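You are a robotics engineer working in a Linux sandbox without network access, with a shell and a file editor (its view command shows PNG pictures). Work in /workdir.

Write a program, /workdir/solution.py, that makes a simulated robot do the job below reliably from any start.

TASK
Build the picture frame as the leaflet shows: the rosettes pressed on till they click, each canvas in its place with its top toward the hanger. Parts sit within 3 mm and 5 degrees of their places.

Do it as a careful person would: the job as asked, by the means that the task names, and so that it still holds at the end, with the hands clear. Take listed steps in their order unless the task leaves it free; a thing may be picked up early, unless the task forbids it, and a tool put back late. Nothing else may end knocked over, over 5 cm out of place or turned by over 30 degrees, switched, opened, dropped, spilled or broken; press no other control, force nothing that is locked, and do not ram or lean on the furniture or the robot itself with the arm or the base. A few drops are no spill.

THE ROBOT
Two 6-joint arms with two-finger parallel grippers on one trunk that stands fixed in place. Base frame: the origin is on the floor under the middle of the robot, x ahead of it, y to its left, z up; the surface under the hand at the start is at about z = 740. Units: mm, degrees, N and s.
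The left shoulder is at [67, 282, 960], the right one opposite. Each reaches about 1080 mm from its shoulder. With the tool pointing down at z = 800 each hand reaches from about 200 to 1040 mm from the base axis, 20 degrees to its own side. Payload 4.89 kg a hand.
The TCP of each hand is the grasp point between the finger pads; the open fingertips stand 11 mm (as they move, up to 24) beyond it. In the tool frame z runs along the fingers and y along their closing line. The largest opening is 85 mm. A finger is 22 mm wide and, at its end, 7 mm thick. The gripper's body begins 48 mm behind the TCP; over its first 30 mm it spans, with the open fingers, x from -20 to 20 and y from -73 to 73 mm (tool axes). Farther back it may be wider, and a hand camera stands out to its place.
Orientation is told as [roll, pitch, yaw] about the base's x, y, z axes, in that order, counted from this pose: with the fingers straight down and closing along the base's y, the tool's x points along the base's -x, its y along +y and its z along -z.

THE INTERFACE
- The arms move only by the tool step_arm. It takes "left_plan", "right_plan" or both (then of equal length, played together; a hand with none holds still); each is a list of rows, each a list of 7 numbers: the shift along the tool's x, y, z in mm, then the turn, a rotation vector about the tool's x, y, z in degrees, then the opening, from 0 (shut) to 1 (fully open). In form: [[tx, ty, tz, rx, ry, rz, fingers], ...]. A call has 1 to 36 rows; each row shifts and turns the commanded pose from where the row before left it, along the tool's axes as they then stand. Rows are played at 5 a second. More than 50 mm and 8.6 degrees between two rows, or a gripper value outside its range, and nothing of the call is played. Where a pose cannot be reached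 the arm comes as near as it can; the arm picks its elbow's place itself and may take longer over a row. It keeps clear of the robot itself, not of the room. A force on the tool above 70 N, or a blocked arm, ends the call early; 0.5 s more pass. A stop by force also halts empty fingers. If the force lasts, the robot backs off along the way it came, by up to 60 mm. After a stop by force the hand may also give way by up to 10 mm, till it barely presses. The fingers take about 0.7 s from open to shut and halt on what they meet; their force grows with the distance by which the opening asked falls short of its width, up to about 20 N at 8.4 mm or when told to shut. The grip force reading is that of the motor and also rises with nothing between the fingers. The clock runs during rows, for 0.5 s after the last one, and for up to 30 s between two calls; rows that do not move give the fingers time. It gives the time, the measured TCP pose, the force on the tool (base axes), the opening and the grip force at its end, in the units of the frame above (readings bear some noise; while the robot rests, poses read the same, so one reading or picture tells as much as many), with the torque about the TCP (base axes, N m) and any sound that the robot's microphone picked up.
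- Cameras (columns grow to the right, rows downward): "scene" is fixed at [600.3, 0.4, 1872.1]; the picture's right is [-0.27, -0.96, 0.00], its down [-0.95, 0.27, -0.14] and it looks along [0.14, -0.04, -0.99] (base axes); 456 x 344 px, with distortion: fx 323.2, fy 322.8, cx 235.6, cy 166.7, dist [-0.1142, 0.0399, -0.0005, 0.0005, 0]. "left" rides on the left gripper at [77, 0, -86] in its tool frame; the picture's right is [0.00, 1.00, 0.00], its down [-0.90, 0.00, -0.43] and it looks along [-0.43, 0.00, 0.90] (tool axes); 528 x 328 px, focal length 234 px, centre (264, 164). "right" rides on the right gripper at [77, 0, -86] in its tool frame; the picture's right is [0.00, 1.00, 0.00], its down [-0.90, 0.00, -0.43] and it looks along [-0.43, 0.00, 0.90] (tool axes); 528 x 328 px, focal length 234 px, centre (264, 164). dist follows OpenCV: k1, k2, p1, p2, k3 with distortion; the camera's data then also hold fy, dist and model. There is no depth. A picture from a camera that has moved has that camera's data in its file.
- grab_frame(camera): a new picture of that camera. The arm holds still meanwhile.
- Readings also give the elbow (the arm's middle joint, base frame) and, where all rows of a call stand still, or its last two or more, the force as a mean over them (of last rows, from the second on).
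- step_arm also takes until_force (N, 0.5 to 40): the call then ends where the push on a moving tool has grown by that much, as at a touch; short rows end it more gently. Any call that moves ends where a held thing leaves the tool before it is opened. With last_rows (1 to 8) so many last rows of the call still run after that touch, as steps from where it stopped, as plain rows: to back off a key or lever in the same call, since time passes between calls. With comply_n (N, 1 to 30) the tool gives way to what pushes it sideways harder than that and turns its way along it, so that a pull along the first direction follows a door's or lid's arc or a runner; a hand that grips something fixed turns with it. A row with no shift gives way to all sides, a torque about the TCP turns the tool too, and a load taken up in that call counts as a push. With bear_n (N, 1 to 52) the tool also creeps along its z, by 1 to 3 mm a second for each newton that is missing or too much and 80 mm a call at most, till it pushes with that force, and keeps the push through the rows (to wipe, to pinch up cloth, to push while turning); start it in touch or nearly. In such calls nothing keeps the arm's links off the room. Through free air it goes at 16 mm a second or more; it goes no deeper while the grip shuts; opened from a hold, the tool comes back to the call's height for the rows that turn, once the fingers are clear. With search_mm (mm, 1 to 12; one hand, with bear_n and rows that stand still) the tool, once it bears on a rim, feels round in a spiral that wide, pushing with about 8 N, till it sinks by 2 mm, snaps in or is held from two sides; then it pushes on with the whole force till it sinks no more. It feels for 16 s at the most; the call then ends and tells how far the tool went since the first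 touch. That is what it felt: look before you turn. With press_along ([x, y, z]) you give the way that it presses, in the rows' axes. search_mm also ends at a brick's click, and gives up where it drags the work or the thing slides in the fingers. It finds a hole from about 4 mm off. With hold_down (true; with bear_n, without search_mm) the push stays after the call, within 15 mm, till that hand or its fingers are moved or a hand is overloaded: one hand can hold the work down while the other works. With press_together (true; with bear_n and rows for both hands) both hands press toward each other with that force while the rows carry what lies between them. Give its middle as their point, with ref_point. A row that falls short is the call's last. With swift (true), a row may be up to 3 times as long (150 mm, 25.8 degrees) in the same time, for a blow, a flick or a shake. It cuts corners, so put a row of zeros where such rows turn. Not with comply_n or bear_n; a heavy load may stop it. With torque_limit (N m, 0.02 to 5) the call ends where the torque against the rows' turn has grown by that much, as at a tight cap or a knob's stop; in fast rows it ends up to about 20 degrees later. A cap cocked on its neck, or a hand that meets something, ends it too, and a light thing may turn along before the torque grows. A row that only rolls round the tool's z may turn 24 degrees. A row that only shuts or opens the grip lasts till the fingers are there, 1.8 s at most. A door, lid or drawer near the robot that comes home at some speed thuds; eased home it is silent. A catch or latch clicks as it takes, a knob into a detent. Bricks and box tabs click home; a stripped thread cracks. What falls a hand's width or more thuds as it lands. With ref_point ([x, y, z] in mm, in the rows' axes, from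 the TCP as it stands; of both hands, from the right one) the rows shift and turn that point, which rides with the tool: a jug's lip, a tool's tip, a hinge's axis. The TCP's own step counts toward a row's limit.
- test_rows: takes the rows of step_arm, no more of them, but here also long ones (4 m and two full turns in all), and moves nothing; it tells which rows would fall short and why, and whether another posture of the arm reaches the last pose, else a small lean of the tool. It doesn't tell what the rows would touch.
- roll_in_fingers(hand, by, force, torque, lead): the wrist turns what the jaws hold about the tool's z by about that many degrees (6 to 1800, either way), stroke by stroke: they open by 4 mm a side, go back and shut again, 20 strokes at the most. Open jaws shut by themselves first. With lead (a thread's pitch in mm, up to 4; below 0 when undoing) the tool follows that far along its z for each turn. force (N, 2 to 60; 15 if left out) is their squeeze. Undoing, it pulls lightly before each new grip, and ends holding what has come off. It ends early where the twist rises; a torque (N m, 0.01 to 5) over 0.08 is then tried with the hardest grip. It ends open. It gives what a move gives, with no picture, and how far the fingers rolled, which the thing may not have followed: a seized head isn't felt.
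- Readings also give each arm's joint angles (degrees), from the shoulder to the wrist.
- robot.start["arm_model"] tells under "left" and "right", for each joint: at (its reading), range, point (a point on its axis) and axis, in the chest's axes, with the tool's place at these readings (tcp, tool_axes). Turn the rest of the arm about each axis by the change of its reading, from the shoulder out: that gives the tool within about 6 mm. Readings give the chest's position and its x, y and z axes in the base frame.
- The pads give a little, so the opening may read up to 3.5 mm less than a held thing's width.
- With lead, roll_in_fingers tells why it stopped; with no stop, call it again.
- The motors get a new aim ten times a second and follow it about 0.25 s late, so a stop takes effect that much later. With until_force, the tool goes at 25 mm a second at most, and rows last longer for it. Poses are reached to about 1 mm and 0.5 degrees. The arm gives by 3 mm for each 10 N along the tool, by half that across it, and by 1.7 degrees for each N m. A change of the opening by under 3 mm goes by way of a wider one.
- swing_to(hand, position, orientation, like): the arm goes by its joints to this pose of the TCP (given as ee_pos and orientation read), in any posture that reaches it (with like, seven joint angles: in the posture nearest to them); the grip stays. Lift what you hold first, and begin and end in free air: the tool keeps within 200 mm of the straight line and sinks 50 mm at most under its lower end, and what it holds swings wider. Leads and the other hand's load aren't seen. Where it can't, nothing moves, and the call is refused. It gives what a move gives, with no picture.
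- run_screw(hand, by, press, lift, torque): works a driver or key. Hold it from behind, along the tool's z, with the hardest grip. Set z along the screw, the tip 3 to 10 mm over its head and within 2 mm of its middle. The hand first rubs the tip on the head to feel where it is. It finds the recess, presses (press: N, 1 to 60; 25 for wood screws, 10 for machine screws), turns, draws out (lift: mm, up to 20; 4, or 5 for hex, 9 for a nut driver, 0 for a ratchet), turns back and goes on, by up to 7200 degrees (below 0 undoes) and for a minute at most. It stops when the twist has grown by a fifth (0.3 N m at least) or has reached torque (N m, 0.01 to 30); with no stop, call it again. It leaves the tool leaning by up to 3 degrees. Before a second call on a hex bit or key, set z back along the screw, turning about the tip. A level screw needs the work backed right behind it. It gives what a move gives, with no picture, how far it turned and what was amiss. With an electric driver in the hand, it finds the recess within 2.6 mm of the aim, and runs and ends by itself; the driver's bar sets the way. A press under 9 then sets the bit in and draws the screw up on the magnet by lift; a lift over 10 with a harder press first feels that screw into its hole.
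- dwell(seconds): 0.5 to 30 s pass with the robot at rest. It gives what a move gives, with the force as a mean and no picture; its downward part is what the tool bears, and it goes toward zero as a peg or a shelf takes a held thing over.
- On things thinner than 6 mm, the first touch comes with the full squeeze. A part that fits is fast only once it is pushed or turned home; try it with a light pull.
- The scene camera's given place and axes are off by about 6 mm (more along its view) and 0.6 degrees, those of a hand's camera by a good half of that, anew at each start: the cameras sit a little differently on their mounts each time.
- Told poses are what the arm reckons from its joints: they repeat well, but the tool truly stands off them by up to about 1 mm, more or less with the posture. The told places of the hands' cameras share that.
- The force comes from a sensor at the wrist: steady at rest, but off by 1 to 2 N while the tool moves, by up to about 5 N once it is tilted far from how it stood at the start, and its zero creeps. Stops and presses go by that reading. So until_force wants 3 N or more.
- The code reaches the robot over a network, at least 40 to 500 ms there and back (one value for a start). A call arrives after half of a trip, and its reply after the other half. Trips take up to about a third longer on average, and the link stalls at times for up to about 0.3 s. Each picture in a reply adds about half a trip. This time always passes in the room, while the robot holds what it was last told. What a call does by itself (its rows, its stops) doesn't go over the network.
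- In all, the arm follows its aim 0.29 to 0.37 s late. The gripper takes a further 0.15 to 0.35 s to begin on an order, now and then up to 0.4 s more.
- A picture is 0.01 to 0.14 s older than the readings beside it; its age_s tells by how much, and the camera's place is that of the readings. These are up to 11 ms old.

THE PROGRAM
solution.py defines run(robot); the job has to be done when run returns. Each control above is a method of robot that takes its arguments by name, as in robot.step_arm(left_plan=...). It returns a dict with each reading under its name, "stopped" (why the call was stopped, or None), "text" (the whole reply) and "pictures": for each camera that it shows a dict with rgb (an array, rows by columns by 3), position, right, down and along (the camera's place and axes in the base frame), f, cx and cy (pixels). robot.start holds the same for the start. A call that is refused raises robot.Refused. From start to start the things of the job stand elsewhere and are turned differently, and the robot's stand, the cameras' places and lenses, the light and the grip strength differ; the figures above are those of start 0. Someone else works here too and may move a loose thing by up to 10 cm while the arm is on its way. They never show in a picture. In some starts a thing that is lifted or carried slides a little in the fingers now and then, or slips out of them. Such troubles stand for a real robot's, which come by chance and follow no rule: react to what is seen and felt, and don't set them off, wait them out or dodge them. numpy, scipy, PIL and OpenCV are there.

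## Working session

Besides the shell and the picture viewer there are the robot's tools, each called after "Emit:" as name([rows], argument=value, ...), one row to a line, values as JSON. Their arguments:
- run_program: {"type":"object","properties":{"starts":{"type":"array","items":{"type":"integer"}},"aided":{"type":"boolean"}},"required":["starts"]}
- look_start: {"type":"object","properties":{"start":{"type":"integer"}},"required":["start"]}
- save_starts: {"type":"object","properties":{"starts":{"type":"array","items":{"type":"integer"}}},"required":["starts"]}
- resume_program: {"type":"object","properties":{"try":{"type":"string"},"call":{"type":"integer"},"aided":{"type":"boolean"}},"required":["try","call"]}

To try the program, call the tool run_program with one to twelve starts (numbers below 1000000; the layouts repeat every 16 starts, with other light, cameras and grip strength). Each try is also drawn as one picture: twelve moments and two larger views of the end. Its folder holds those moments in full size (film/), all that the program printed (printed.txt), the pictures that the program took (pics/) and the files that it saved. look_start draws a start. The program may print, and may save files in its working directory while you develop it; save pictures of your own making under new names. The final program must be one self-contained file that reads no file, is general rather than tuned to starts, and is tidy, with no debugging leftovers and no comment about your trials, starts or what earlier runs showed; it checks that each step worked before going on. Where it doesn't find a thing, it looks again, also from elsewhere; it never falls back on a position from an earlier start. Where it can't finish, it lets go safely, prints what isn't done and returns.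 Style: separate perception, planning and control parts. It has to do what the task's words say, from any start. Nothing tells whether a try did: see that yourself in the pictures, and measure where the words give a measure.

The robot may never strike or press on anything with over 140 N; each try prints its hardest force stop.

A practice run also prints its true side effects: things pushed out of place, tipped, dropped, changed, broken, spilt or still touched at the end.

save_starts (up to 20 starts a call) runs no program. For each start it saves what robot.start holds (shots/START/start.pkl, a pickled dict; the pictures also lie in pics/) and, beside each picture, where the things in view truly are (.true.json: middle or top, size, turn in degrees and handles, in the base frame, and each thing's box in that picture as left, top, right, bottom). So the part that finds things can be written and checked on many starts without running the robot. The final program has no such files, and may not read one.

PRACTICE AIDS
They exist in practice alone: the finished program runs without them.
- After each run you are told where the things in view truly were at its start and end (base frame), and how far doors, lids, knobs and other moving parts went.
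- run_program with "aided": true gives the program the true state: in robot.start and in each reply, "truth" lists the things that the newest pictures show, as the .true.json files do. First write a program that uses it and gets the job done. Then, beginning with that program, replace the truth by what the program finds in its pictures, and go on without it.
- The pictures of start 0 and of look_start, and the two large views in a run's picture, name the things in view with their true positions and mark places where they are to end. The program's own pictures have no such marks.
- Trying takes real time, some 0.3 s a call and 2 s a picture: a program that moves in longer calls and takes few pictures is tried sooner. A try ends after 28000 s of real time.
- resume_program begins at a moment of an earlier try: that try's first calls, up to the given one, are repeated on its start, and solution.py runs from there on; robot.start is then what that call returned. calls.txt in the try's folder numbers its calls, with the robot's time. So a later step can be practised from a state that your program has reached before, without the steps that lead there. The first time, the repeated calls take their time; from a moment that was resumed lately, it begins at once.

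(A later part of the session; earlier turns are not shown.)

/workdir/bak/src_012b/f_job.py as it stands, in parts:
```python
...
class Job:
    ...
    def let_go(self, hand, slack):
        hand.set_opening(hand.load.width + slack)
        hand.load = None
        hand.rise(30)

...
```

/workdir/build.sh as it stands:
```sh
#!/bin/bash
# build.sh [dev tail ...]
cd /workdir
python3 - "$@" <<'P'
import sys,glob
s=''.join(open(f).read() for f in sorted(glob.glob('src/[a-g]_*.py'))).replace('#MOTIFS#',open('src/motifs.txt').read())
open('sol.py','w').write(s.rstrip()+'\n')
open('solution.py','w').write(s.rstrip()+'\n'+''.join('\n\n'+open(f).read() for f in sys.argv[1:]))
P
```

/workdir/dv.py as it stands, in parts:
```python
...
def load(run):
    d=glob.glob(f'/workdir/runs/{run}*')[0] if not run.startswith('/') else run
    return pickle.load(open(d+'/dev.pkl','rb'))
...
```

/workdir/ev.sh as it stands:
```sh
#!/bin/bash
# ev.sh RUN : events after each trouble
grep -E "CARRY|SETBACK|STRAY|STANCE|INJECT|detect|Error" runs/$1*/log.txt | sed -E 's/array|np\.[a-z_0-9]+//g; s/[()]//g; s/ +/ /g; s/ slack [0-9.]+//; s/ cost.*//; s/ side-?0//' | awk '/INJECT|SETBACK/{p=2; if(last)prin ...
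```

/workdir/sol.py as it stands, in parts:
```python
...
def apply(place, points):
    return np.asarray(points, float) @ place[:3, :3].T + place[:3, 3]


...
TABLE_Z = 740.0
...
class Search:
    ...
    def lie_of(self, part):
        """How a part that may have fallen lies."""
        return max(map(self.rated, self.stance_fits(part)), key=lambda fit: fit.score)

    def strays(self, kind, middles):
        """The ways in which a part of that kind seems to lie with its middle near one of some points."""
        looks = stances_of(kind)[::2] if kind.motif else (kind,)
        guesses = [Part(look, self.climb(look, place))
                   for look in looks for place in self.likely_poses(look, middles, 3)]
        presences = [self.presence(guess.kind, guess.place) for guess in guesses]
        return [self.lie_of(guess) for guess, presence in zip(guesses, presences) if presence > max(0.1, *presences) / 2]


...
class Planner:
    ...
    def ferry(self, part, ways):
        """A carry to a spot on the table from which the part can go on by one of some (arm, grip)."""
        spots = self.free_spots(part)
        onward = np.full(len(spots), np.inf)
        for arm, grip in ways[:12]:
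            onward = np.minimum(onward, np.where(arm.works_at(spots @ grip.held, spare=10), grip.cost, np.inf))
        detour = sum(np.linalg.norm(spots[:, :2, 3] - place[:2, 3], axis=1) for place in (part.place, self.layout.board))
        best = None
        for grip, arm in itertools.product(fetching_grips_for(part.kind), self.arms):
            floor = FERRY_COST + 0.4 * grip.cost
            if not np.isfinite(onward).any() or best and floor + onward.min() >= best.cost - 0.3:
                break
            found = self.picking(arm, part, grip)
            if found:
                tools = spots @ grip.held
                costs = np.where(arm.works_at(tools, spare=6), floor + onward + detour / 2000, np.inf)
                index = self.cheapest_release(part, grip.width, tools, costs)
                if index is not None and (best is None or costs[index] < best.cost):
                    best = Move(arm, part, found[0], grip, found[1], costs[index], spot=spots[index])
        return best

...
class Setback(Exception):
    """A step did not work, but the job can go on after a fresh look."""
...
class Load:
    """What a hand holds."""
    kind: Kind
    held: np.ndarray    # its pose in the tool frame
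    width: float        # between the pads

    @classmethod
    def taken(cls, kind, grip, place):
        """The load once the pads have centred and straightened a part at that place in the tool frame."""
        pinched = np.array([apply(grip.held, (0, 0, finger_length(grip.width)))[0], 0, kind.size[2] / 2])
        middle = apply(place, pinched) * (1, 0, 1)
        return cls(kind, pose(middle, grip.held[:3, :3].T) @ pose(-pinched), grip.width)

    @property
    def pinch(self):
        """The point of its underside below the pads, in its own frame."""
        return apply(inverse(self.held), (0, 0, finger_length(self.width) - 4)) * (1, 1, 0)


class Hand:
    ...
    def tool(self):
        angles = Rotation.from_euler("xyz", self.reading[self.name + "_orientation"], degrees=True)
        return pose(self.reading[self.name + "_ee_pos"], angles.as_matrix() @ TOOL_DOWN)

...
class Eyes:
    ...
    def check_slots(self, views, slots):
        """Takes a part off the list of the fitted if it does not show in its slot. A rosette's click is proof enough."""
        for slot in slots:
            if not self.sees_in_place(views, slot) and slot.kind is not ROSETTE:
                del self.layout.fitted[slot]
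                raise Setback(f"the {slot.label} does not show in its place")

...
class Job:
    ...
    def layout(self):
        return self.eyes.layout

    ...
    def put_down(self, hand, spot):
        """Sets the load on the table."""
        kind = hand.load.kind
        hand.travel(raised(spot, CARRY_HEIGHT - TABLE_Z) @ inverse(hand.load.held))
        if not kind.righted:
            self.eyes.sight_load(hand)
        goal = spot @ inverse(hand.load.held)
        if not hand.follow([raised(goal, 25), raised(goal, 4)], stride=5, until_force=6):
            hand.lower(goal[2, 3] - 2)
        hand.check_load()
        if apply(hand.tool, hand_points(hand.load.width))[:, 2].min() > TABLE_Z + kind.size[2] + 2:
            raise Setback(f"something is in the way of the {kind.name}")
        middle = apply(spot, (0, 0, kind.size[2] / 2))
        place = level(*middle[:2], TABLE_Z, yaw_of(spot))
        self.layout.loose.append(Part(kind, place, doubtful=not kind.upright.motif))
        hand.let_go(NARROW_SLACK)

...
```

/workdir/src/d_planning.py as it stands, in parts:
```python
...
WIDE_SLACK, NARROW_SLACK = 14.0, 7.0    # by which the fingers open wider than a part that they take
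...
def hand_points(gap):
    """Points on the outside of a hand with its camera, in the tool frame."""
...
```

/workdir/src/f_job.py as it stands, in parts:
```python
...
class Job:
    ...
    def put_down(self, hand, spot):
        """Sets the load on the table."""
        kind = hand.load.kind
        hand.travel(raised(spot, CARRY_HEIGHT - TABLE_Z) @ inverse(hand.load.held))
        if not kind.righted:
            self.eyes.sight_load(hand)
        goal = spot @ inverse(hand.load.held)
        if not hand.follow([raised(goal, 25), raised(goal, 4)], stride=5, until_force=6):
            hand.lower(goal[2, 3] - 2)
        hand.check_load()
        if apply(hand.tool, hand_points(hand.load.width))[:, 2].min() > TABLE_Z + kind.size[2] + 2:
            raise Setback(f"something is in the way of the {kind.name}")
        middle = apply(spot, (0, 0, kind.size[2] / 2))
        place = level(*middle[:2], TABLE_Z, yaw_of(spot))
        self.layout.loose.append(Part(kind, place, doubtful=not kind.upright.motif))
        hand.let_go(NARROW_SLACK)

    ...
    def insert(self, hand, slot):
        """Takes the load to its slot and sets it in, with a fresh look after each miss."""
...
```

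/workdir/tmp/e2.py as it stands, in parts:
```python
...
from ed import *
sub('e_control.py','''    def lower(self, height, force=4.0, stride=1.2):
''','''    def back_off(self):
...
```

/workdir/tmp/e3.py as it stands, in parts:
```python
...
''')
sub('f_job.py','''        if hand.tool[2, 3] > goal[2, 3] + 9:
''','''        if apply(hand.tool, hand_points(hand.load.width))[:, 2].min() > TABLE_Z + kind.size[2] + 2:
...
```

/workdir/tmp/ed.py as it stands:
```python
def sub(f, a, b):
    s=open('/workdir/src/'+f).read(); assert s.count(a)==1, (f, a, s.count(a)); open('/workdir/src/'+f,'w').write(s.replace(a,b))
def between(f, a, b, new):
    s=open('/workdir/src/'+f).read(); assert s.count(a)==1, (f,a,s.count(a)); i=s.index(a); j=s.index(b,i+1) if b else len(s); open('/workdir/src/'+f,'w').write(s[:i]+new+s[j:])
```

```bash
cd /workdir && for s in 32 37 42; do echo == $s; W=200 ./ev.sh 024_start$s | head -24; done; cat lg.sh; grep -n "" runs/024_start42/log.txt | tail -32 | cut -c1-220
```

```text
== 32
[51] INJECT flip poppy canvas
[51] CARRY poppy canvas on its back [891.02 165.27] left x-21 yaw0 lean0 w50 -> turn over
[72] CARRY poppy canvas on its side [ 720. -340.] right x-21 yaw0 lean0 w17 -> turn over
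[93] CARRY poppy canvas [840. 180.] right x-6 yaw0 lean22 w50 -> poppy canvas
[99] SETBACK the poppy canvas is not where it was
[103] detect []
[105] detect []
[107] detect []
[107] STRAY poppy canvas [31, 32, 33] ['poppy canvas on its back', [838.59, 179.85, 740. ], -180, 'tilt', 0, 0.86, 'poppy canvas on its back', [848.24, 189.99, 740. ], -90, 'tilt', 0, 0.23]
[114] STANCE poppy canvas on its back [34, 35, 36] [839. 179.] z0.0 tilt 0 0.81
[114] CARRY poppy canvas on its back [838.65 179.44] left x-21 yaw0 lean0 w50 -> turn over
[133] CARRY poppy canvas on its side [ 720. -340.] right x-21 yaw0 lean0 w17 -> turn over
[154] CARRY poppy canvas [780. 380.] left x0 yaw90 lean-22 w70 -> poppy canvas
[156] SETBACK the poppy canvas lies the other way up
[158] detect []
[158] CARRY poppy canvas [779.67 378.8 ] left x0 yaw90 lean-22 w70 -> poppy canvas
== 37
[51] INJECT flip cat canvas
[51] CARRY cat canvas on its back [875.36 201.03] left x-21 yaw0 lean0 w50 -> turn over
[70] CARRY cat canvas on its side [ 740. -240.] right x-21 yaw0 lean0 w17 -> turn over
== 42
[51] INJECT flip sunflower canvas
[51] CARRY sunflower canvas on its back [942.82 275.22] left x-21 yaw0 lean0 w50 -> turn over
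[70] CARRY sunflower canvas on its side [ 720. -280.] right x-21 yaw0 lean0 w17 -> turn over
[84] SETBACK the left hand did not get the sunflower canvas on its side
[87] SETBACK something is in the way of the sunflower canvas on its side
#!/bin/bash
# lg.sh RUN from to : compact log between carries
f=$(ls -d /workdir/runs/$1* | head -1)/log.txt
awk -v a=$2 -v b=${3:-$2} '/CARRY/{c++} c>=a&&c<=b' $f | grep -v "  look " | sed -E 's/(left|right) joints allow a turn[^|]*\|?//; s/stopped in row ([0-9]+) \((left|right) hand\): the force on the tool changed by as much as[^|]*/TOUCH@\1/; s/stops so far[^|]*\|?//; s/step (left|right) //; s/ +/ /g; s/, /,/g; s/.until_force.: /uf/' | cut -c1-${W:-230}
125:[66]    step right 8  t 153.4 [740.0, -274.6, 833.4] [0.4, 0.0, 14.9] F [0.2, 0.4, -0.4] M [-0.06, 0.01, 0.01] gap 17.9 right joints allow a turn about the tool's z of: [190.0, -160.0]
126:[67]    step right 9 {'until_force': 6} t 155.9 [740.4, -274.6, 796.0] [-0.1, -0.2, 14.9] F [0.0, -0.1, 0.1] M [0.01, 0.0, 0.02] gap 17.9 right joints allow a turn about the tool's z of: [190.0, -160.0]
127:[68]    step right 5 {'until_force': 4.0} t 157.7 [740.2, -274.6, 792.3] [-0.1, -0.2, 14.9] F [0.3, 0.5, 0.5] M [-0.09, 0.07, 0.01] gap 17.9 right joints allow a turn about the tool's z of: [190.0, -160.0] | stopped 
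128:[69]    step right 1  t 159.1 [740.3, -274.6, 792.3] [-0.1, -0.2, 14.9] F [0.5, 0.3, 0.1] M [-0.07, 0.08, 0.02] gap 24.8 right joints allow a turn about the tool's z of: [190.0, -160.0]
129:[70]    step right 3  t 160.4 [740.0, -274.6, 822.2] [-0.1, -0.2, 14.9] F [0.2, -0.2, -0.5] M [0.02, 0.03, 0.0] gap 24.8 right joints allow a turn about the tool's z of: [190.0, -160.0]
130:[70] CARRY sunflower canvas on its side [ 720. -280.] right x-21 yaw0 lean0 side0 w17 slack 14.0 -> turn over cost 0.09 real 219s
131:[71]    step right 2  t 162.3 [700.4, -284.6, 836.8] [-0.3, 0.2, 15.4] F [0.3, 0.5, -0.9] M [-0.07, 0.04, 0.01] gap 32.0 right joints allow a turn about the tool's z of: [190.0, -160.0]
132:[72]    look 26
133:[72]    lying sunflower canvas on its side [26] sup 0.97 moved [-1.86  0.35  0.    0.    0.    0.04] at [ 718.11 -280.14  740.  ] 15.0
134:[73]    step right 2  t 163.8 [697.6, -286.1, 820.7] [0.0, -0.2, 14.8] F [0.4, 0.2, 0.1] M [-0.03, 0.05, 0.02] gap 32.0 right joints allow a turn about the tool's z of: [190.0, -160.0]
135:[74]    step right 6 {'until_force': 8} t 165.7 [697.9, -285.8, 791.6] [0.4, 0.1, 14.9] F [0.3, -0.3, 0.1] M [0.04, 0.04, 0.02] gap 32.0 right joints allow a turn about the tool's z of: [190.0, -160.0]
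136:[75]    look 27
137:[75]    lying sunflower canvas on its side [27] sup 1.00 moved [ 0.68 -0.2   0.    0.    0.    0.01] at [ 718.82 -280.16  740.  ] 15.0
138:[76]    step right 1  t 167.7 [697.9, -285.8, 791.7] [0.4, 0.0, 14.9] F [0.1, 0.2, 0.1] M [-0.03, 0.01, 0.02] gap 17.9 right joints allow a turn about the tool's z of: [190.0, -160.0]
139:[77]    step right 4  t 169.2 [697.4, -285.1, 833.9] [0.4, 0.1, 14.9] F [-0.1, 0.2, -0.7] M [-0.04, -0.01, -0.01] gap 17.9 right joints allow a turn about the tool's z of: [190.0, -160.0]
140:[78]    step right 36  t 177.2 [723.5, -76.7, 860.8] [-38.3, 0.0, 139.4] F [-0.8, 1.1, 0.0] M [-0.16, -0.06, -0.13] gap 17.9 right joints allow a turn about the tool's z of: [290.0, -50.0]
141:[79]    step right 6  t 179.1 [727.8, -41.4, 865.9] [-45.0, 0.1, 160.2] F [-1.3, 1.3, -0.7] M [-0.11, -0.13, -0.18] gap 17.9 right joints allow a turn about the tool's z of: [320.0, -30.0]
142:[80]    step left 16  t 183.9 [716.8, 52.2, 910.8] [-44.7, 0.1, -19.8] F [-1.9, 1.7, -0.8] M [-0.36, -0.22, 0.19] gap 78.0 left joints allow a turn about the tool's z of: [150.0, -190.0]
143:[81]    step left 14 {'until_force': 8} t 187.5 [699.0, 5.2, 862.2] [-45.0, 0.0, -20.4] F [-1.1, 3.7, -0.2] M [-0.33, -0.25, 0.24] gap 78.4 left joints allow a turn about the tool's z of: [160.0, -190.0]
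144:[82]    step left 1  t 189.2 [701.0, 8.0, 866.0] [-45.1, -0.4, -20.2] F [-0.3, 10.9, 8.1] M [-0.34, -0.32, 0.25] gap 0.0 left joints allow a turn about the tool's z of: [160.0, -190.0]
145:[83]    step left 1  t 190.7 [700.7, 7.9, 866.2] [-44.6, -0.3, -20.0] F [0.6, 10.5, 6.9] M [-0.3, -0.32, 0.27] gap 14.7 left joints allow a turn about the tool's z of: [160.0, -190.0]
146:[84]    step left 5  t 193.3 [716.1, 50.1, 911.5] [-44.9, 0.1, -20.2] F [-2.3, 2.1, -1.2] M [-0.43, -0.24, 0.25] gap 14.0 left joints allow a turn about the tool's z of: [150.0, -190.0]
147:[84] SETBACK the left hand did not get the sunflower canvas on its side
148:[85]    step left 16  t 197.2 [561.0, 561.1, 997.5] [-0.6, -0.1, -0.2] F [-0.1, 0.2, -0.7] M [-0.03, -0.04, 0.0] gap 85.1 left joints allow a turn about the tool's z of: [140.0, -200.0]
149:[86]    step right 8  t 200.1 [698.2, -291.4, 834.0] [0.5, -0.1, 149.9] F [0.4, 0.2, -0.4] M [-0.04, 0.05, 0.01] gap 17.9 right joints allow a turn about the tool's z of: [320.0, -20.0]
150:[87]    step right 9 {'until_force': 6} t 201.8 [698.8, -290.6, 820.8] [0.0, 0.1, 149.9] F [-0.2, 0.3, -0.2] M [-0.05, -0.03, 0.02] gap 17.9 right joints allow a turn about the tool's z of: [320.0, -20.0] | stopped i
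151:[87] SETBACK something is in the way of the sunflower canvas on its side
152:[88]    step right 27 {'until_force': 4.0} t 202.9 [698.8, -290.6, 820.4] [0.0, 0.1, 149.9] F [-0.2, -0.1, 0.2] M [0.02, -0.01, 0.02] gap 17.9 right joints allow a turn about the tool's z of: [320.0, -20.0] | stopped
153:[89]    step right 1  t 204.3 [698.9, -290.7, 820.5] [0.0, 0.1, 149.9] F [0.0, 0.0, -0.2] M [0.0, 0.0, 0.03] gap 24.8 right joints allow a turn about the tool's z of: [320.0, -20.0]
154:[90]    step right 3  t 205.6 [699.0, -290.8, 850.2] [0.0, 0.1, 149.9] F [0.1, -0.1, -0.9] M [0.01, 0.0, 0.01] gap 24.8 right joints allow a turn about the tool's z of: [320.0, -20.0]
155:[91]    step left 1  t 206.6 [560.5, 559.7, 1000.0] [0.3, -0.1, -0.2] F [0.7, 0.0, -0.1] M [-0.02, 0.1, 0.0] gap 85.1 left joints allow a turn about the tool's z of: [140.0, -200.0]
156:[92]    step right 22  t 211.9 [560.4, -561.2, 999.4] [0.1, -0.1, 0.4] F [0.6, -0.1, -0.6] M [0.03, 0.09, 0.01] gap 85.1 right joints allow a turn about the tool's z of: [200.0, -140.0]
```

View /workdir/runs/024_start42/film.png

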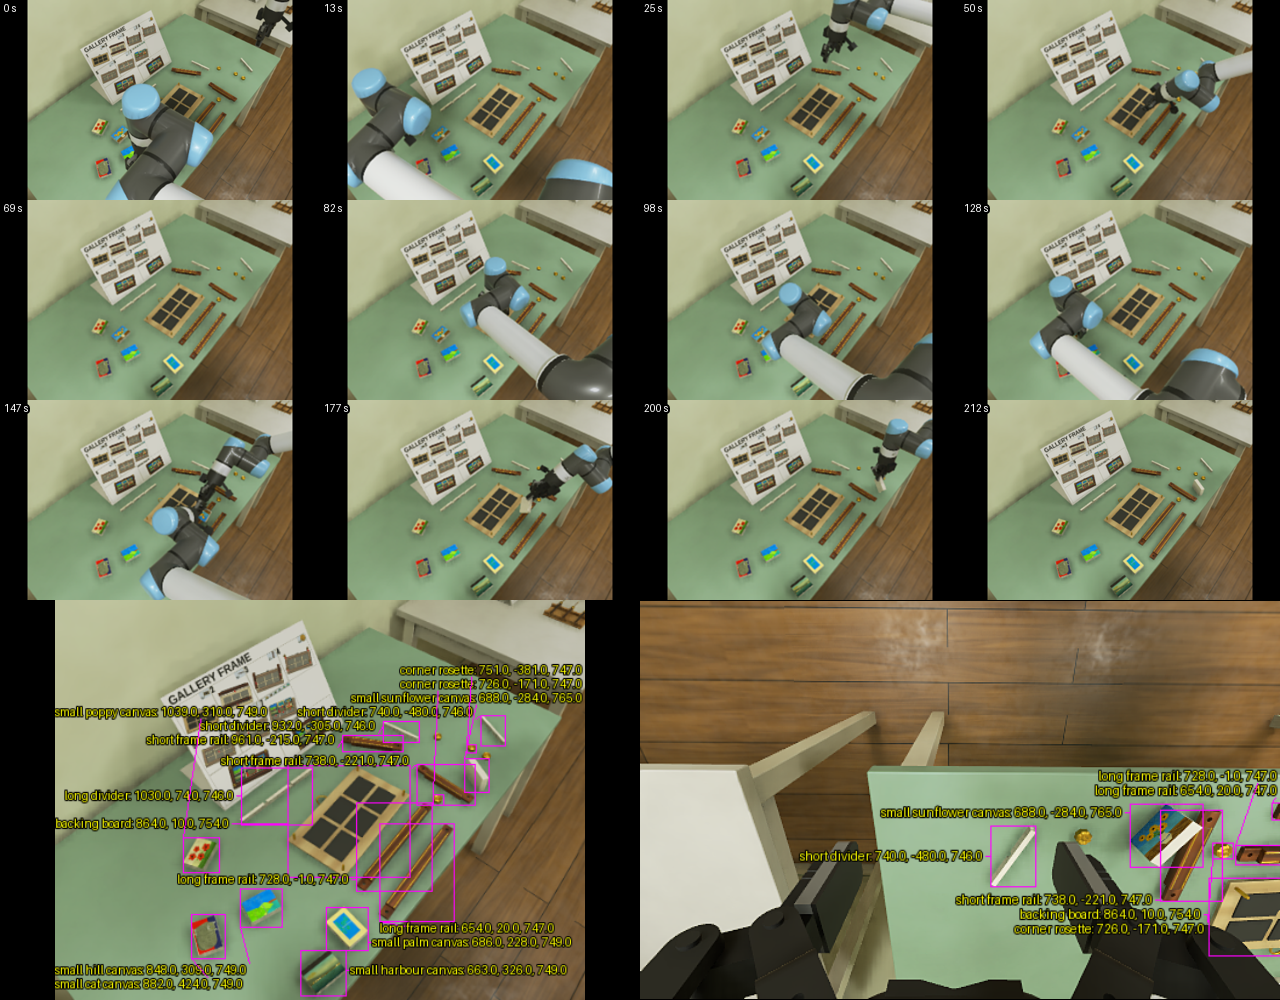

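```bash
cd /workdir && ls runs/024_start42/film/ && python3 - <<'P'
import cv2,glob,numpy as np
f=sorted(glob.glob('/workdir/runs/024_start42/film/*'))
ims=[cv2.imread(x) for x in f[9:11]]
print([i.shape for i in ims])
out=[cv2.resize(i[int(i.shape[0]*.15):int(i.shape[0]*.65),int(i.shape[1]*.5):],None,fx=2,fy=2,interpolation=cv2.INTER_CUBIC) for i in ims]
cv2.imwrite('/workdir/tmp/a.png',np.hstack(out))
P
```

```text
00_0s.png
01_13s.png
02_25s.png
03_50s.png
04_69s.png
05_82s.png
06_98s.png
07_128s.png
08_147s.png
09_177s.png
10_200s.png
11_212s.png
[(400, 640, 3), (400, 640, 3)]
```

View /workdir/tmp/a.png

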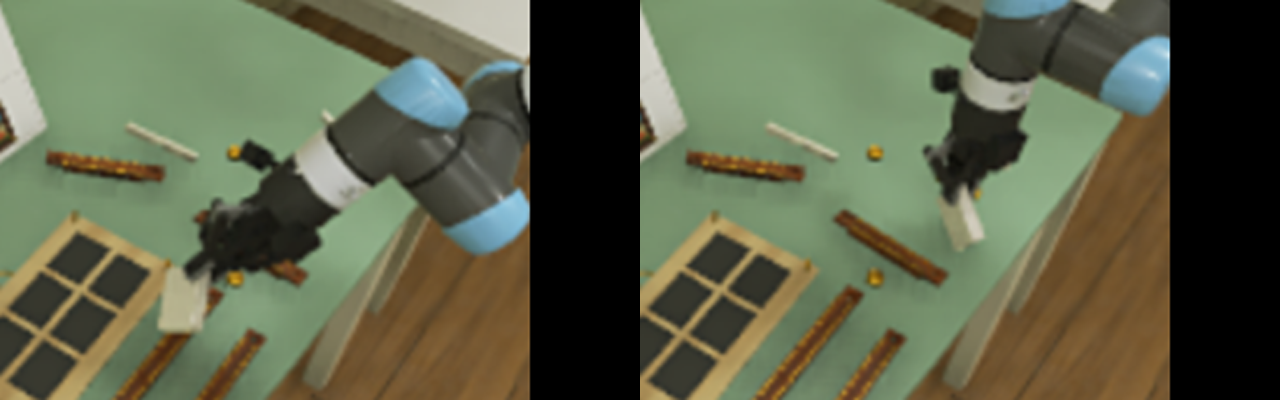

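```bash
cd /workdir && sed -n 314,330p src/d_planning.py && python3 - <<'P'
import sys; sys.path.insert(0,'tmp')
from ed import *
sub('f_job.py','''        if apply(hand.tool, hand_points(hand.load.width))[:, 2].min() > TABLE_Z + kind.size[2] + 2:
            raise Setback(f"something is in the way of the {kind.name}")
''','''        if hand.tool[2, 3] > goal[2, 3] + EARLY_TOUCH:
            hand.load.early_touches += 1
            if hand.load.early_touches > 1:
                hand.let_go(WIDE_SLACK)
            raise Setback(f"the {kind.name} touches down too early")
''') if False else None
P
./build.sh; awk 'length>120{print FILENAME":"FNR": "length}' src/[a-g]_*.py src/motifs.txt; grep -n "in the way" runs/0{16,21,23,14}*/log.txt | head -20
```

```text
            arms = [arm for arm in self.arms if arm.works_at(tool, spare=3)]
            if arms and not self.shuns(tool) and is_clear(grip.points(tool, RELEASE_SLACK), obstacles, 0.7):
                result += [(arm, grip) for arm in arms]
        return result

    def has_room(self, arm, tool, width):
        """Whether a hand that holds something so wide can go down to about that pose at the frame."""
        points = apply(raised(tool, 3.5), hand_points(width))
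        return arm.reaches(tool, spare=-5) and is_clear(points, self.layout.ideal_frame(), -0.5)

    def dipping_paths(self, arm, slot, load):
        """The tool's ways to take a canvas into its cell. A corner between dividers is the best to go first."""
        corners = sorted(itertools.product((-1, 1), repeat=2), key=lambda corner: slot.seat[:2, 3] @ corner)
        paths = ([place @ inverse(load.held) for place in dipping_path(self.layout.seat(slot), corner)]
                 for corner in [*corners, (0, 0)])
        return [path for path in paths if all(self.has_room(arm, tool, load.width) for tool in path)]

src/c_perception.py:804: 121
src/d_planning.py:421: 121
src/f_job.py:217: 121
```

```bash
cd /workdir && python3 - <<'P'
import sys; sys.path.insert(0,'tmp')
from ed import *
sub('f_job.py','''        """Sets the load on the table."""
''','''        """Sets the load on the table. One that touches too early at two spots hangs askew, and is let go there."""
''')
sub('f_job.py','''            raise Setback(f"something is in the way of the {kind.name}")
''','''            hand.load.early_touches += 1
            if hand.load.early_touches > 1:
                hand.let_go(WIDE_SLACK)
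            raise Setback(f"the {kind.name} touches down too early")
''')
sub('e_control.py','''    width: float        # between the pads
''','''    width: float        # between the pads
    early_touches: int = 0
''')
sub('f_job.py','''"""Takes a part off the list of the fitted if it does not show in its slot. A rosette's click is proof enough."""''',
'''"""Strikes a part off the fitted ones if it does not show in its slot. A rosette's click is proof enough."""''')
sub('d_planning.py','''        detour = sum(np.linalg.norm(spots[:, :2, 3] - place[:2, 3], axis=1) for place in (part.place, self.layout.board))''',
'''        detour = sum(np.linalg.norm(spots[:, :2, 3] - end[:2, 3], axis=1) for end in (part.place, self.layout.board))''')
sub('c_perception.py','''        return [self.lie_of(guess) for guess, presence in zip(guesses, presences) if presence > max(0.1, *presences) / 2]''',
'''        least = max(0.1, *presences) / 2
        return [self.lie_of(guess) for guess, presence in zip(guesses, presences) if presence > least]''')
P
./build.sh src/dev.py
cat > tmp/unused.py <<'P'
import ast,re,collections
s=open('/workdir/sol.py').read(); t=ast.parse(s)
names=set()
for n in ast.walk(t):
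    if isinstance(n,(ast.FunctionDef,ast.ClassDef)): names.add(n.name)
    if isinstance(n,ast.Name) and isinstance(n.ctx,ast.Store): names.add(n.id)
    if isinstance(n,ast.Attribute) and isinstance(n.ctx,ast.Store): names.add(n.attr)
    if isinstance(n,ast.alias): names.add(n.asname or n.name)
    if isinstance(n,ast.arg): names.add(n.arg)
loads=collections.Counter()
for n in ast.walk(t):
    if isinstance(n,ast.Name) and isinstance(n.ctx,ast.Load): loads[n.id]+=1
    if isinstance(n,ast.Attribute) and isinstance(n.ctx,ast.Load): loads[n.attr]+=1
print('never read:',sorted(n for n in names if not loads[n]))
for f in ast.walk(t):
    if isinstance(f,ast.FunctionDef):
        st={n.id for n in ast.walk(f) if isinstance(n,ast.Name) and isinstance(n.ctx,ast.Store)}|{a.arg for a in f.args.args}
        ld={n.id for n in ast.walk(f) if isinstance(n,ast.Name) and isinstance(n.ctx,ast.Load)}
        if st-ld-{'_','self'}: print(f.name,st-ld-{'_','self'})
import builtins
print('undefined:',sorted({n.id for n in ast.walk(t) if isinstance(n,ast.Name) and isinstance(n.ctx,ast.Load)}-names-set(dir(builtins))-{'error','trouble'}))
P
python3 tmp/unused.py; awk 'length>120{print FILENAME":"FNR": "length}' sol.py; wc sol.py; head -c 900 src/motifs.txt
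cd tmp; (python3 t13.py board 0 1 4 9 12 22 30 | tail -12 | cut -c1-200) 
```

```text
never read: ['_', '__init__', '__iter__']
undefined: []
  2607  15216 131125 sol.py
# Each picture: a palette of 16 colours, then 20 rows of 28 palette digits from its top down.
MOTIFS = {
    "hill": """
        3f88ac67c8221188d167805e6ad00b9de4403f9f7c52c26243b4952a8eca0d90e176d24b91e32672b73c936d4025ab87
        3099999999999999999999999990 3022222222aa222992aaaaaaaaa9 3022222222222999922aaaaaaaa9
        3022222222222999922aaaaaaaa9 302222222222229922aaaaaaaaa9 30229222222222999aaaaaaaaaa9
        30222222222222299aaaaaaaaaa9 30222222222222999aaaaaaaaaa9 30222222a22222999aaaaaaaaaa9
        36092222222222908892aaaaaaa9 3d11b776802228bb555890000090 3d44444411d7755d5cc5deeeeeee
        3d44444444444c5d5ccccdee3333 3d444444444444cd5cccccb7ff88 3d4444444444444d5cccccc7fff8
        3d4444444444444dbccccb7ffff6 3d4444444444444d11bb7ffffff6 3d4444444444444db77ffffffff6
        3d44444444444c5d7ffffffffff6 3d1111111111d55d688888666666""",
    "palm": """
        c9d07a0e831 014_start28 board [855.3  42.2] -> [904.4  25.7]  {'drag': 1, 'frame [-28.  -0.   0.]': 1, 'ferry': 1} 10s
4 014_start32 board [895.  -50.2] -> [956.6 -73.3]  {'drag': 1, 'frame [-103.   -9.    0.]': 1, 'ferry': 4} 17s
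9 014_start41 board [842.5  56.2] -> [930.5  59.3]  {'drag': 1, 'frame [-28.  -2.   0.]': 1} 8s
12 021_start48 board [894.9 -50.3] -> [913.9 -73.8]  {'drag': 1, 'frame [-36.  -0.   0.]': 1, 'ferry': 5} 12s
22 014_start32 board [895.  -50.2] -> [914.6 -23.5]  {'drag': 1, 'frame [-48.   0.   0.]': 1, 'ferry': 2} 11s
30 021_start48 board [894.9 -50.3] -> [936.8 -70.4]  {'drag': 1, 'frame [-63.   2.   0.]': 1, 'ferry': 5} 12s
board 6 failed 0 with drags 6
```

```bash
cd /workdir && ./build.sh src/dev.py src/inject.py && cp -r src bak/src_025
```

```text
(no output)
```

Emit:
run_program(starts=[34,35,36,38,40,44,47,64], aided=true)

```text
start 34: the program ran to its end; ended at 1634 s after 654 calls; force stops 0; side effects: none; picture: runs/025_start34/film.png
truly, at the start (base frame, mm): backing board middle [852.0, 106.0, 754.0], turned -90.0 degrees; long frame rail middle [665.0, 85.0, 747.0], turned -93.0 degrees; short frame rail middle [881.0, -140.0, 747.0], turned 6.0 degrees; long frame rail middle [727.0, 122.0, 747.0], turned -93.0 degrees; short frame rail middle [727.0, -410.0, 747.0], turned 74.0 degrees; long divider middle [989.0, 73.0, 746.0], turned 84.0 degrees; short divider middle [891.0, -336.0, 746.0], turned -83.0 degrees; short divider middle [735.0, -131.0, 746.0], turned -46.0 degrees; small hill canvas middle [811.0, 348.0, 749.0], turned 177.0 degrees; small palm canvas middle [665.0, 379.0, 749.0], turned 138.0 degrees; small sunflower canvas middle [930.0, 570.0, 749.0], turned -14.0 degrees; small harbour canvas middle [1057.0, 356.0, 749.0], turned 168.0 degrees; small cat canvas middle [950.0, 424.0, 749.0], turned -115.0 degrees; small poppy canvas middle [738.0, 563.0, 749.0], turned 119.0 degrees; corner rosette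 middle [740.0, -234.0, 747.0], turned -95.0 degrees; corner rosette middle [762.0, -290.0, 747.0], turned 101.0 degrees
truly, at the end (base frame, mm): backing board middle [885.0, 52.0, 754.0], turned -90.0 degrees; long frame rail middle [806.0, 52.0, 755.0], turned 90.0 degrees; short frame rail middle [874.0, -76.0, 755.0], turned 0.0 degrees; long frame rail middle [942.0, 51.0, 755.0], turned 90.0 degrees; short frame rail middle [875.0, 180.0, 755.0], turned 0.0 degrees; long divider middle [874.0, 52.0, 754.0], turned 90.0 degrees; short divider middle [874.0, 13.0, 754.0], turned 180.0 degrees; short divider middle [874.0, 92.0, 754.0], turned 0.0 degrees; small hill canvas middle [905.0, 133.0, 760.0], turned -90.0 degrees; small palm canvas middle [904.0, 53.0, 760.0], turned -90.0 degrees; small sunflower canvas middle [903.0, -28.0, 760.0], turned -90.0 degrees; small harbour canvas middle [845.0, 133.0, 760.0], turned -90.0 degrees; small cat canvas middle [843.0, 53.0, 760.0], turned -90.0 degrees; small poppy canvas middle [843.0, -27.0, 760.0], turned -90.0 degrees; corner rosette middle [807.0, 179.0, 769.0], turned -136.0 degrees; corner rosette middle [942.0, 179.0, 769.0], turned 45.0 degrees
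the right camera's views of the board do not agree
the long rail has left the fingers
the long rail has left the fingers
the rosette has left the fingers
the short divider has left the fingers
the left arm was stopped: stopped in row 9 (left hand): the held thing left the tool; the commanded pose is now the measured one
the left arm was stopped: stopped in row 14 (left hand): the held thing left the tool; the commanded pose is now the measured one
the poppy canvas has left the fingers
the frame is built
calls 654 views 207 real 2302s (steps 1751 pics 243 cpu 223 mem 398)

start 35: the program ran to its end; ended at 1452 s after 441 calls; force stops 0; side effects: none; picture: runs/025_start35/film.png
truly, at the start (base frame, mm): backing board middle [856.0, 0.0, 754.0], turned -90.0 degrees; long frame rail middle [663.0, -31.0, 747.0], turned -89.0 degrees; short frame rail middle [963.0, -204.0, 747.0], turned 1.0 degrees; long frame rail middle [728.0, -1.0, 747.0], turned -93.0 degrees; short frame rail middle [917.0, -283.0, 747.0], turned -18.0 degrees; long divider middle [1003.0, 22.0, 746.0], turned 89.0 degrees; short divider middle [1027.0, -372.0, 746.0], turned -180.0 degrees; short divider middle [702.0, -369.0, 746.0], turned 158.0 degrees; small hill canvas middle [940.0, 283.0, 749.0], turned 121.0 degrees; small palm canvas middle [713.0, 198.0, 749.0], turned 105.0 degrees; small sunflower canvas middle [706.0, 359.0, 749.0], turned -96.0 degrees; small harbour canvas middle [906.0, 191.0, 749.0], turned -16.0 degrees; small cat canvas middle [802.0, 422.0, 749.0], turned 26.0 degrees; small poppy canvas middle [815.0, 215.0, 749.0], turned 88.0 degrees; corner rosette middle [674.0, -459.0, 747.0], turned -123.0 degrees; corner rosette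 middle [809.0, -229.0, 747.0], turned -160.0 degrees
truly, at the end (base frame, mm): 
the long rail has left the fingers
no way to fetch the top rail
no way to fetch the top rail
no way to fetch the top rail
no way to fetch the top rail
no way to fetch the top rail
no way to fetch the top rail
no way to fetch the top rail
no way to fetch the top rail
no way to fetch the top rail
no way to fetch the top rail
no way to fetch the top rail
no way to fetch the top rail
no way to fetch the top rail
no way to fetch the top rail
no way to fetch the top rail
not done: top rail, left rail, right rail, bottom left rosette, top left rosette, bottom right rosette, top right rosette, long divider, left short divider, right short divider, hill canvas, palm canvas, sunflower canvas, harbour canvas, cat canvas, poppy canvas
calls 441 views 195 real 1944s (steps 1110 pics 246 cpu 467 mem 383)

start 36: the program ran to its end; ended at 1331 s after 602 calls; force stops 0; side effects: none; picture: runs/025_start36/film.png
truly, at the start (base frame, mm): backing board middle [848.0, -100.0, 754.0], turned -88.0 degrees; long frame rail middle [657.0, -103.0, 747.0], turned -87.0 degrees; short frame rail middle [839.0, -368.0, 747.0], turned 68.0 degrees; long frame rail middle [712.0, -62.0, 747.0], turned -93.0 degrees; short frame rail middle [1033.0, -357.0, 747.0], turned -93.0 degrees; long divider middle [1000.0, -66.0, 746.0], turned -78.0 degrees; short divider middle [746.0, -580.0, 746.0], turned -53.0 degrees; short divider middle [947.0, -328.0, 746.0], turned 105.0 degrees; small hill canvas middle [810.0, 282.0, 749.0], turned 126.0 degrees; small palm canvas middle [754.0, 159.0, 749.0], turned 78.0 degrees; small sunflower canvas middle [974.0, 319.0,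 749.0], turned 78.0 degrees; small harbour canvas middle [892.0, 129.0, 749.0], turned -125.0 degrees; small cat canvas middle [700.0, 301.0, 749.0], turned 140.0 degrees; small poppy canvas middle [995.0, 122.0, 749.0], turned -130.0 degrees; corner rosette middle [975.0, -513.0, 747.0], turned 110.0 degrees; corner rosette middle [864.0, -529.0, 747.0], turned 160.0 degrees
truly, at the end (base frame, mm): backing board middle [894.0, -119.0, 754.0], turned -93.0 degrees; long frame rail middle [815.0, -116.0, 755.0], turned 87.0 degrees; short frame rail middle [878.0, -246.0, 755.0], turned -2.0 degrees; long frame rail middle [951.0, -122.0, 755.0], turned 87.0 degrees; short frame rail middle [888.0, 9.0, 755.0], turned -3.0 degrees; long divider middle [883.0, -118.0, 754.0], turned 87.0 degrees; short divider middle [885.0, -78.0, 754.0], turned -3.0 degrees; small hill canvas middle [917.0, -40.0, 760.0], turned -93.0 degrees; small palm canvas middle [914.0, -119.0, 760.0], turned -93.0 degrees; small sunflower canvas middle [910.0, -200.0, 760.0], turned -93.0 degrees; small harbour canvas middle [855.0, -37.0, 760.0], turned -93.0 degrees; small cat canvas middle [852.0, -117.0, 760.0], turned -93.0 degrees; small poppy canvas middle [848.0, -198.0, 760.0], turned -93.0 degrees; corner rosette middle [956.0, 5.0, 769.0], turned -135.0 degrees; corner rosette middle [945.0, -249.0, 769.0], turned 88.0 degrees; corner rosette middle [810.0, -243.0, 769.0], turned -138.0 degrees
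the right camera's views of the board do not agree
the short rail has left the fingers
the fingers did not get round the short rail
the fingers did not get round the short rail
the rosette has left the fingers
the short divider has left the fingers
the sunflower canvas has left the fingers
the frame is built
calls 602 views 194 real 1870s (steps 1457 pics 229 cpu 140 mem 382)

start 38: the program ran to its end; ended at 1662 s after 624 calls; force stops 0; side effects: none; picture: runs/025_start38/film.png
truly, at the start (base frame, mm): backing board middle [846.0, 27.0, 754.0], turned -90.0 degrees; long frame rail middle [656.0, -35.0, 747.0], turned -88.0 degrees; short frame rail middle [854.0, -178.0, 747.0], turned 13.0 degrees; long frame rail middle [715.0, -6.0, 747.0], turned -95.0 degrees; short frame rail middle [799.0, -269.0, 747.0], turned -1.0 degrees; long divider middle [980.0, -6.0, 746.0], turned -85.0 degrees; short divider middle [1000.0, -358.0, 746.0], turned -178.0 degrees; short divider middle [836.0, -484.0, 746.0], turned -178.0 degrees; small hill canvas middle [761.0, 264.0, 749.0], turned -174.0 degrees; small palm canvas middle [998.0, 225.0, 749.0], turned 88.0 degrees; small sunflower canvas middle [946.0, 370.0, 749.0], turned -106.0 degrees; small harbour canvas middle [921.0, 239.0, 749.0], turned -99.0 degrees; small cat canvas middle [714.0, 391.0, 749.0], turned 4.0 degrees; small poppy canvas middle [839.0, 369.0, 749.0], turned -154.0 degrees; corner rosette middle [961.0, -409.0, 747.0], turned 149.0 degrees; corner rosette middle [820.0, -393.0, 747.0], turned 56.0 degrees
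truly, at the end (base frame, mm): backing board middle [846.0, 28.0, 754.0], turned -90.0 degrees; long frame rail middle [902.0, 29.0, 755.0], turned 90.0 degrees; short frame rail middle [834.0, -100.0, 755.0], turned 0.0 degrees; long frame rail middle [766.0, 29.0, 755.0], turned 90.0 degrees; short frame rail middle [835.0, 156.0, 755.0], turned -180.0 degrees; long divider middle [834.0, 28.0, 754.0], turned -90.0 degrees; short divider middle [834.0, 69.0, 754.0], turned 180.0 degrees; short divider middle [834.0, -12.0, 754.0], turned 180.0 degrees; small hill canvas middle [865.0, 108.0, 760.0], turned -90.0 degrees; small palm canvas middle [863.0, 27.0, 760.0], turned -90.0 degrees; small sunflower canvas middle [864.0, -52.0, 760.0], turned -91.0 degrees; small harbour canvas middle [804.0, 108.0, 760.0], turned -90.0 degrees; small cat canvas middle [803.0, 28.0, 760.0], turned -90.0 degrees; small poppy canvas middle [803.0, -53.0, 760.0], turned -90.0 degrees; corner rosette middle [902.0, -99.0, 769.0], turned 45.0 degrees; corner rosette middle [767.0, -99.0, 769.0], turned -45.0 degrees
the short rail has left the fingers
the fingers did not get round the short rail on its side
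the short rail on its side is not where it was
the rosette has left the fingers
the rosette on its side is not where it was
the rosette on its side is not where it was
the long divider has left the fingers
the right arm was stopped: stopped in row 17 (right hand): the held thing left the tool; the commanded pose is now the measured one
the sunflower canvas has left the fingers
the frame is built
calls 624 views 204 real 2160s (steps 1611 pics 232 cpu 243 mem 399)

start 40: the program ran to its end; ended at 1160 s after 521 calls; force stops 0; side effects: none; picture: runs/025_start40/film.png
truly, at the start (base frame, mm): backing board middle [855.0, -73.0, 754.0], turned -93.0 degrees; long frame rail middle [662.0, -137.0, 747.0], turned -85.0 degrees; short frame rail middle [891.0, -305.0, 747.0], turned 5.0 degrees; long frame rail middle [726.0, -94.0, 747.0], turned -91.0 degrees; short frame rail middle [882.0, -365.0, 747.0], turned -3.0 degrees; long divider middle [1031.0, -68.0, 746.0], turned 93.0 degrees; short divider middle [807.0, -451.0, 746.0], turned -176.0 degrees; short divider middle [717.0, -527.0, 746.0], turned -121.0 degrees; small hill canvas middle [987.0, 152.0, 749.0], turned -76.0 degrees; small palm canvas middle [751.0, 130.0, 749.0], turned 124.0 degrees; small sunflower canvas middle [882.0, 149.0, 749.0], turned 49.0 degrees; small harbour canvas middle [978.0, 308.0, 749.0], turned -177.0 degrees; small cat canvas middle [758.0, 282.0, 749.0], turned 98.0 degrees; small poppy canvas middle [658.0, 267.0, 749.0], turned 167.0 degrees; corner rosette middle [798.0, -255.0, 747.0], turned 83.0 degrees; corner rosette middle [837.0, -565.0, 747.0], turned -170.0 degrees
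truly, at the end (base frame, mm): backing board middle [931.0, -78.0, 754.0], turned -93.0 degrees; long frame rail middle [988.0, -80.0, 755.0], turned -93.0 degrees; short frame rail middle [926.0, 51.0, 755.0], turned -3.0 degrees; long frame rail middle [852.0, -74.0, 755.0], turned 87.0 degrees; short frame rail middle [913.0, -205.0, 755.0], turned -3.0 degrees; long divider middle [919.0, -76.0, 754.0], turned -93.0 degrees; short divider middle [917.0, -116.0, 754.0], turned 177.0 degrees; short divider middle [921.0, -37.0, 754.0], turned 177.0 degrees; small hill canvas middle [953.0, 2.0, 760.0], turned -93.0 degrees; small palm canvas middle [950.0, -78.0, 760.0], turned -93.0 degrees; small sunflower canvas middle [946.0, -158.0, 760.0], turned -92.0 degrees; small harbour canvas middle [893.0, 5.0, 760.0], turned -93.0 degrees; small cat canvas middle [890.0, -75.0, 760.0], turned -93.0 degrees; small poppy canvas middle [885.0, -157.0, 760.0], turned -93.0 degrees; corner rosette middle [993.0, 47.0, 769.0], turned 133.0 degrees; corner rosette middle [846.0, -201.0, 769.0], turned 87.0 degrees
the long rail has left the fingers
the rosette has left the fingers
the rosette is not where it was
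the short divider has left the fingers
the sunflower canvas has left the fingers
the frame is built
calls 521 views 162 real 1708s (steps 1335 pics 169 cpu 154 mem 350)

start 44: the program ran to its end; ended at 1284 s after 589 calls; force stops 0; side effects: none; picture: runs/025_start44/film.png
truly, at the start (base frame, mm): backing board middle [866.0, 43.0, 754.0], turned -89.0 degrees; long frame rail middle [652.0, 0.0, 747.0], turned -93.0 degrees; short frame rail middle [871.0, -146.0, 747.0], turned -10.0 degrees; long frame rail middle [718.0, 18.0, 747.0], turned -96.0 degrees; short frame rail middle [932.0, -208.0, 747.0], turned -5.0 degrees; long divider middle [1004.0, 120.0, 746.0], turned -92.0 degrees; short divider middle [809.0, -276.0, 746.0], turned 79.0 degrees; short divider middle [904.0, -297.0, 746.0], turned 135.0 degrees; small hill canvas middle [844.0, 439.0, 749.0], turned 63.0 degrees; small palm canvas middle [916.0, 260.0, 749.0], turned 95.0 degrees; small sunflower canvas middle [836.0, 284.0, 749.0], turned -68.0 degrees; small harbour canvas middle [955.0, 405.0, 749.0], turned 34.0 degrees; small cat canvas middle [700.0, 394.0, 749.0], turned -90.0 degrees; small poppy canvas middle [693.0, 263.0, 749.0], turned 100.0 degrees; corner rosette middle [850.0, -435.0, 747.0], turned 44.0 degrees; corner rosette middle [729.0, -163.0, 747.0], turned 52.0 degrees
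truly, at the end (base frame, mm): backing board middle [918.0, 42.0, 754.0], turned -87.0 degrees; long frame rail middle [975.0, 46.0, 755.0], turned -87.0 degrees; short frame rail middle [900.0, 169.0, 755.0], turned 3.0 degrees; long frame rail middle [839.0, 39.0, 755.0], turned 93.0 degrees; short frame rail middle [914.0, -85.0, 755.0], turned 3.0 degrees; long divider middle [906.0, 43.0, 754.0], turned -87.0 degrees; short divider middle [904.0, 82.0, 755.0], turned -177.0 degrees; short divider middle [908.0, 3.0, 754.0], turned 3.0 degrees; small hill canvas middle [933.0, 124.0, 760.0], turned -87.0 degrees; small palm canvas middle [935.0, 45.0, 760.0], turned -87.0 degrees; small sunflower canvas middle [940.0, -37.0, 760.0], turned -87.0 degrees; small harbour canvas middle [871.0, 121.0, 760.0], turned -87.0 degrees; small cat canvas middle [875.0, 41.0, 760.0], turned -87.0 degrees; small poppy canvas middle [880.0, -38.0, 760.0], turned -87.0 degrees; corner rosette middle [981.0, -82.0, 769.0], turned -43.0 degrees; corner rosette middle [967.0, 173.0, 769.0], turned 3.0 degrees
the long rail has left the fingers
the rosette has left the fingers
the short divider has left the fingers
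the hill canvas has left the fingers
the palm canvas does not go in
the frame is built
calls 589 views 181 real 1829s (steps 1428 pics 188 cpu 163 mem 373)

start 47: the program ran to its end; ended at 1146 s after 486 calls; force stops 0; side effects: none; picture: runs/025_start47/film.png
truly, at the start (base frame, mm): backing board middle [850.0, -48.0, 754.0], turned 87.0 degrees; long frame rail middle [667.0, -120.0, 747.0], turned -85.0 degrees; short frame rail middle [806.0, -243.0, 747.0], turned 4.0 degrees; long frame rail middle [721.0, -50.0, 747.0], turned -90.0 degrees; short frame rail middle [823.0, -302.0, 747.0], turned 169.0 degrees; long divider middle [1008.0, -27.0, 746.0], turned -108.0 degrees; short divider middle [886.0, -369.0, 746.0], turned -17.0 degrees; short divider middle [976.0, -278.0, 746.0], turned -51.0 degrees; small hill canvas middle [1047.0, 282.0, 749.0], turned -100.0 degrees; small palm canvas middle [821.0, 176.0, 749.0], turned 176.0 degrees; small sunflower canvas middle [864.0, 382.0, 749.0], turned -44.0 degrees; small harbour canvas middle [708.0, 353.0, 749.0], turned -110.0 degrees; small cat canvas middle [725.0, 182.0, 749.0], turned -155.0 degrees; small poppy canvas middle [925.0, 240.0, 749.0], turned 133.0 degrees; corner rosette middle [702.0, -299.0, 747.0], turned -136.0 degrees; corner rosette middle [764.0, -374.0, 747.0], turned 25.0 degrees
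truly, at the end (base frame, mm): backing board middle [851.0, -49.0, 754.0], turned 91.0 degrees; long frame rail middle [930.0, -49.0, 755.0], turned -89.0 degrees; short frame rail middle [861.0, 78.0, 755.0], turned -179.0 degrees; long frame rail middle [794.0, -49.0, 755.0], turned -89.0 degrees; short frame rail middle [863.0, -177.0, 755.0], turned -179.0 degrees; long divider middle [863.0, -50.0, 754.0], turned -89.0 degrees; short divider middle [863.0, -89.0, 754.0], turned 1.0 degrees; short divider middle [862.0, -10.0, 754.0], turned 1.0 degrees; small hill canvas middle [833.0, -131.0, 760.0], turned 91.0 degrees; small palm canvas middle [832.0, -50.0, 760.0], turned 91.0 degrees; small sunflower canvas middle [831.0, 29.0, 760.0], turned 91.0 degrees; small harbour canvas middle [893.0, -130.0, 760.0], turned 91.0 degrees; small cat canvas middle [893.0, -49.0, 760.0], turned 91.0 degrees; small poppy canvas middle [891.0, 31.0, 760.0], turned 90.0 degrees; corner rosette middle [931.0, -176.0, 769.0], turned -46.0 degrees; corner rosette middle [796.0, -177.0, 769.0], turned 89.0 degrees
the short rail has left the fingers
the rosette is not where it was
the rosette has left the fingers
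the short divider has left the fingers
the hill canvas has left the fingers
the frame is built
calls 486 views 159 real 1526s (steps 1150 pics 180 cpu 141 mem 345)

start 64: the program ran to its end; ended at 1269 s after 545 calls; force stops 0; side effects: none; picture: runs/025_start64/film.png
truly, at the start (base frame, mm): backing board middle [906.0, -50.0, 754.0], turned -90.0 degrees; long frame rail middle [715.0, -81.0, 747.0], turned -85.0 degrees; short frame rail middle [936.0, -232.0, 747.0], turned 2.0 degrees; long frame rail middle [782.0, -15.0, 747.0], turned -89.0 degrees; short frame rail middle [917.0, -326.0, 747.0], turned -41.0 degrees; long divider middle [1041.0, 38.0, 746.0], turned -86.0 degrees; short divider middle [751.0, -367.0, 746.0], turned -122.0 degrees; short divider middle [716.0, -512.0, 746.0], turned 74.0 degrees; small hill canvas middle [751.0, 299.0, 749.0], turned -105.0 degrees; small palm canvas middle [982.0, 162.0, 749.0], turned 88.0 degrees; small sunflower canvas middle [1008.0, 365.0, 749.0], turned -40.0 degrees; small harbour canvas middle [726.0, 188.0, 749.0], turned 136.0 degrees; small cat canvas middle [867.0, 262.0, 749.0], turned 4.0 degrees; small poppy canvas middle [891.0, 165.0, 749.0], turned 132.0 degrees; corner rosette middle [787.0, -267.0, 747.0], turned -52.0 degrees; corner rosette middle [975.0, -495.0, 747.0], turned 52.0 degrees
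truly, at the end (base frame, mm): backing board middle [956.0, -50.0, 754.0], turned -90.0 degrees; long frame rail middle [877.0, -50.0, 755.0], turned 90.0 degrees; short frame rail middle [945.0, -178.0, 755.0], turned 180.0 degrees; long frame rail middle [1013.0, -50.0, 755.0], turned -90.0 degrees; short frame rail middle [945.0, 78.0, 755.0], turned 0.0 degrees; long divider middle [944.0, -49.0, 754.0], turned -90.0 degrees; short divider middle [944.0, -9.0, 754.0], turned 180.0 degrees; short divider middle [944.0, -89.0, 754.0], turned 0.0 degrees; small hill canvas middle [974.0, 31.0, 760.0], turned -90.0 degrees; small palm canvas middle [974.0, -49.0, 760.0], turned -90.0 degrees; small sunflower canvas middle [973.0, -131.0, 760.0], turned -90.0 degrees; small harbour canvas middle [914.0, 31.0, 760.0], turned -90.0 degrees; small cat canvas middle [914.0, -50.0, 760.0], turned -90.0 degrees; small poppy canvas middle [913.0, -130.0, 760.0], turned -90.0 degrees; corner rosette middle [877.0, -177.0, 769.0], turned -135.0 degrees; corner rosette middle [1012.0, -177.0, 769.0], turned 134.0 degrees
the short rail has left the fingers
the rosette has left the fingers
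the short divider has left the fingers
the hill canvas has left the fingers
the frame is built
calls 545 views 167 real 1789s (steps 1394 pics 192 cpu 156 mem 356)
```

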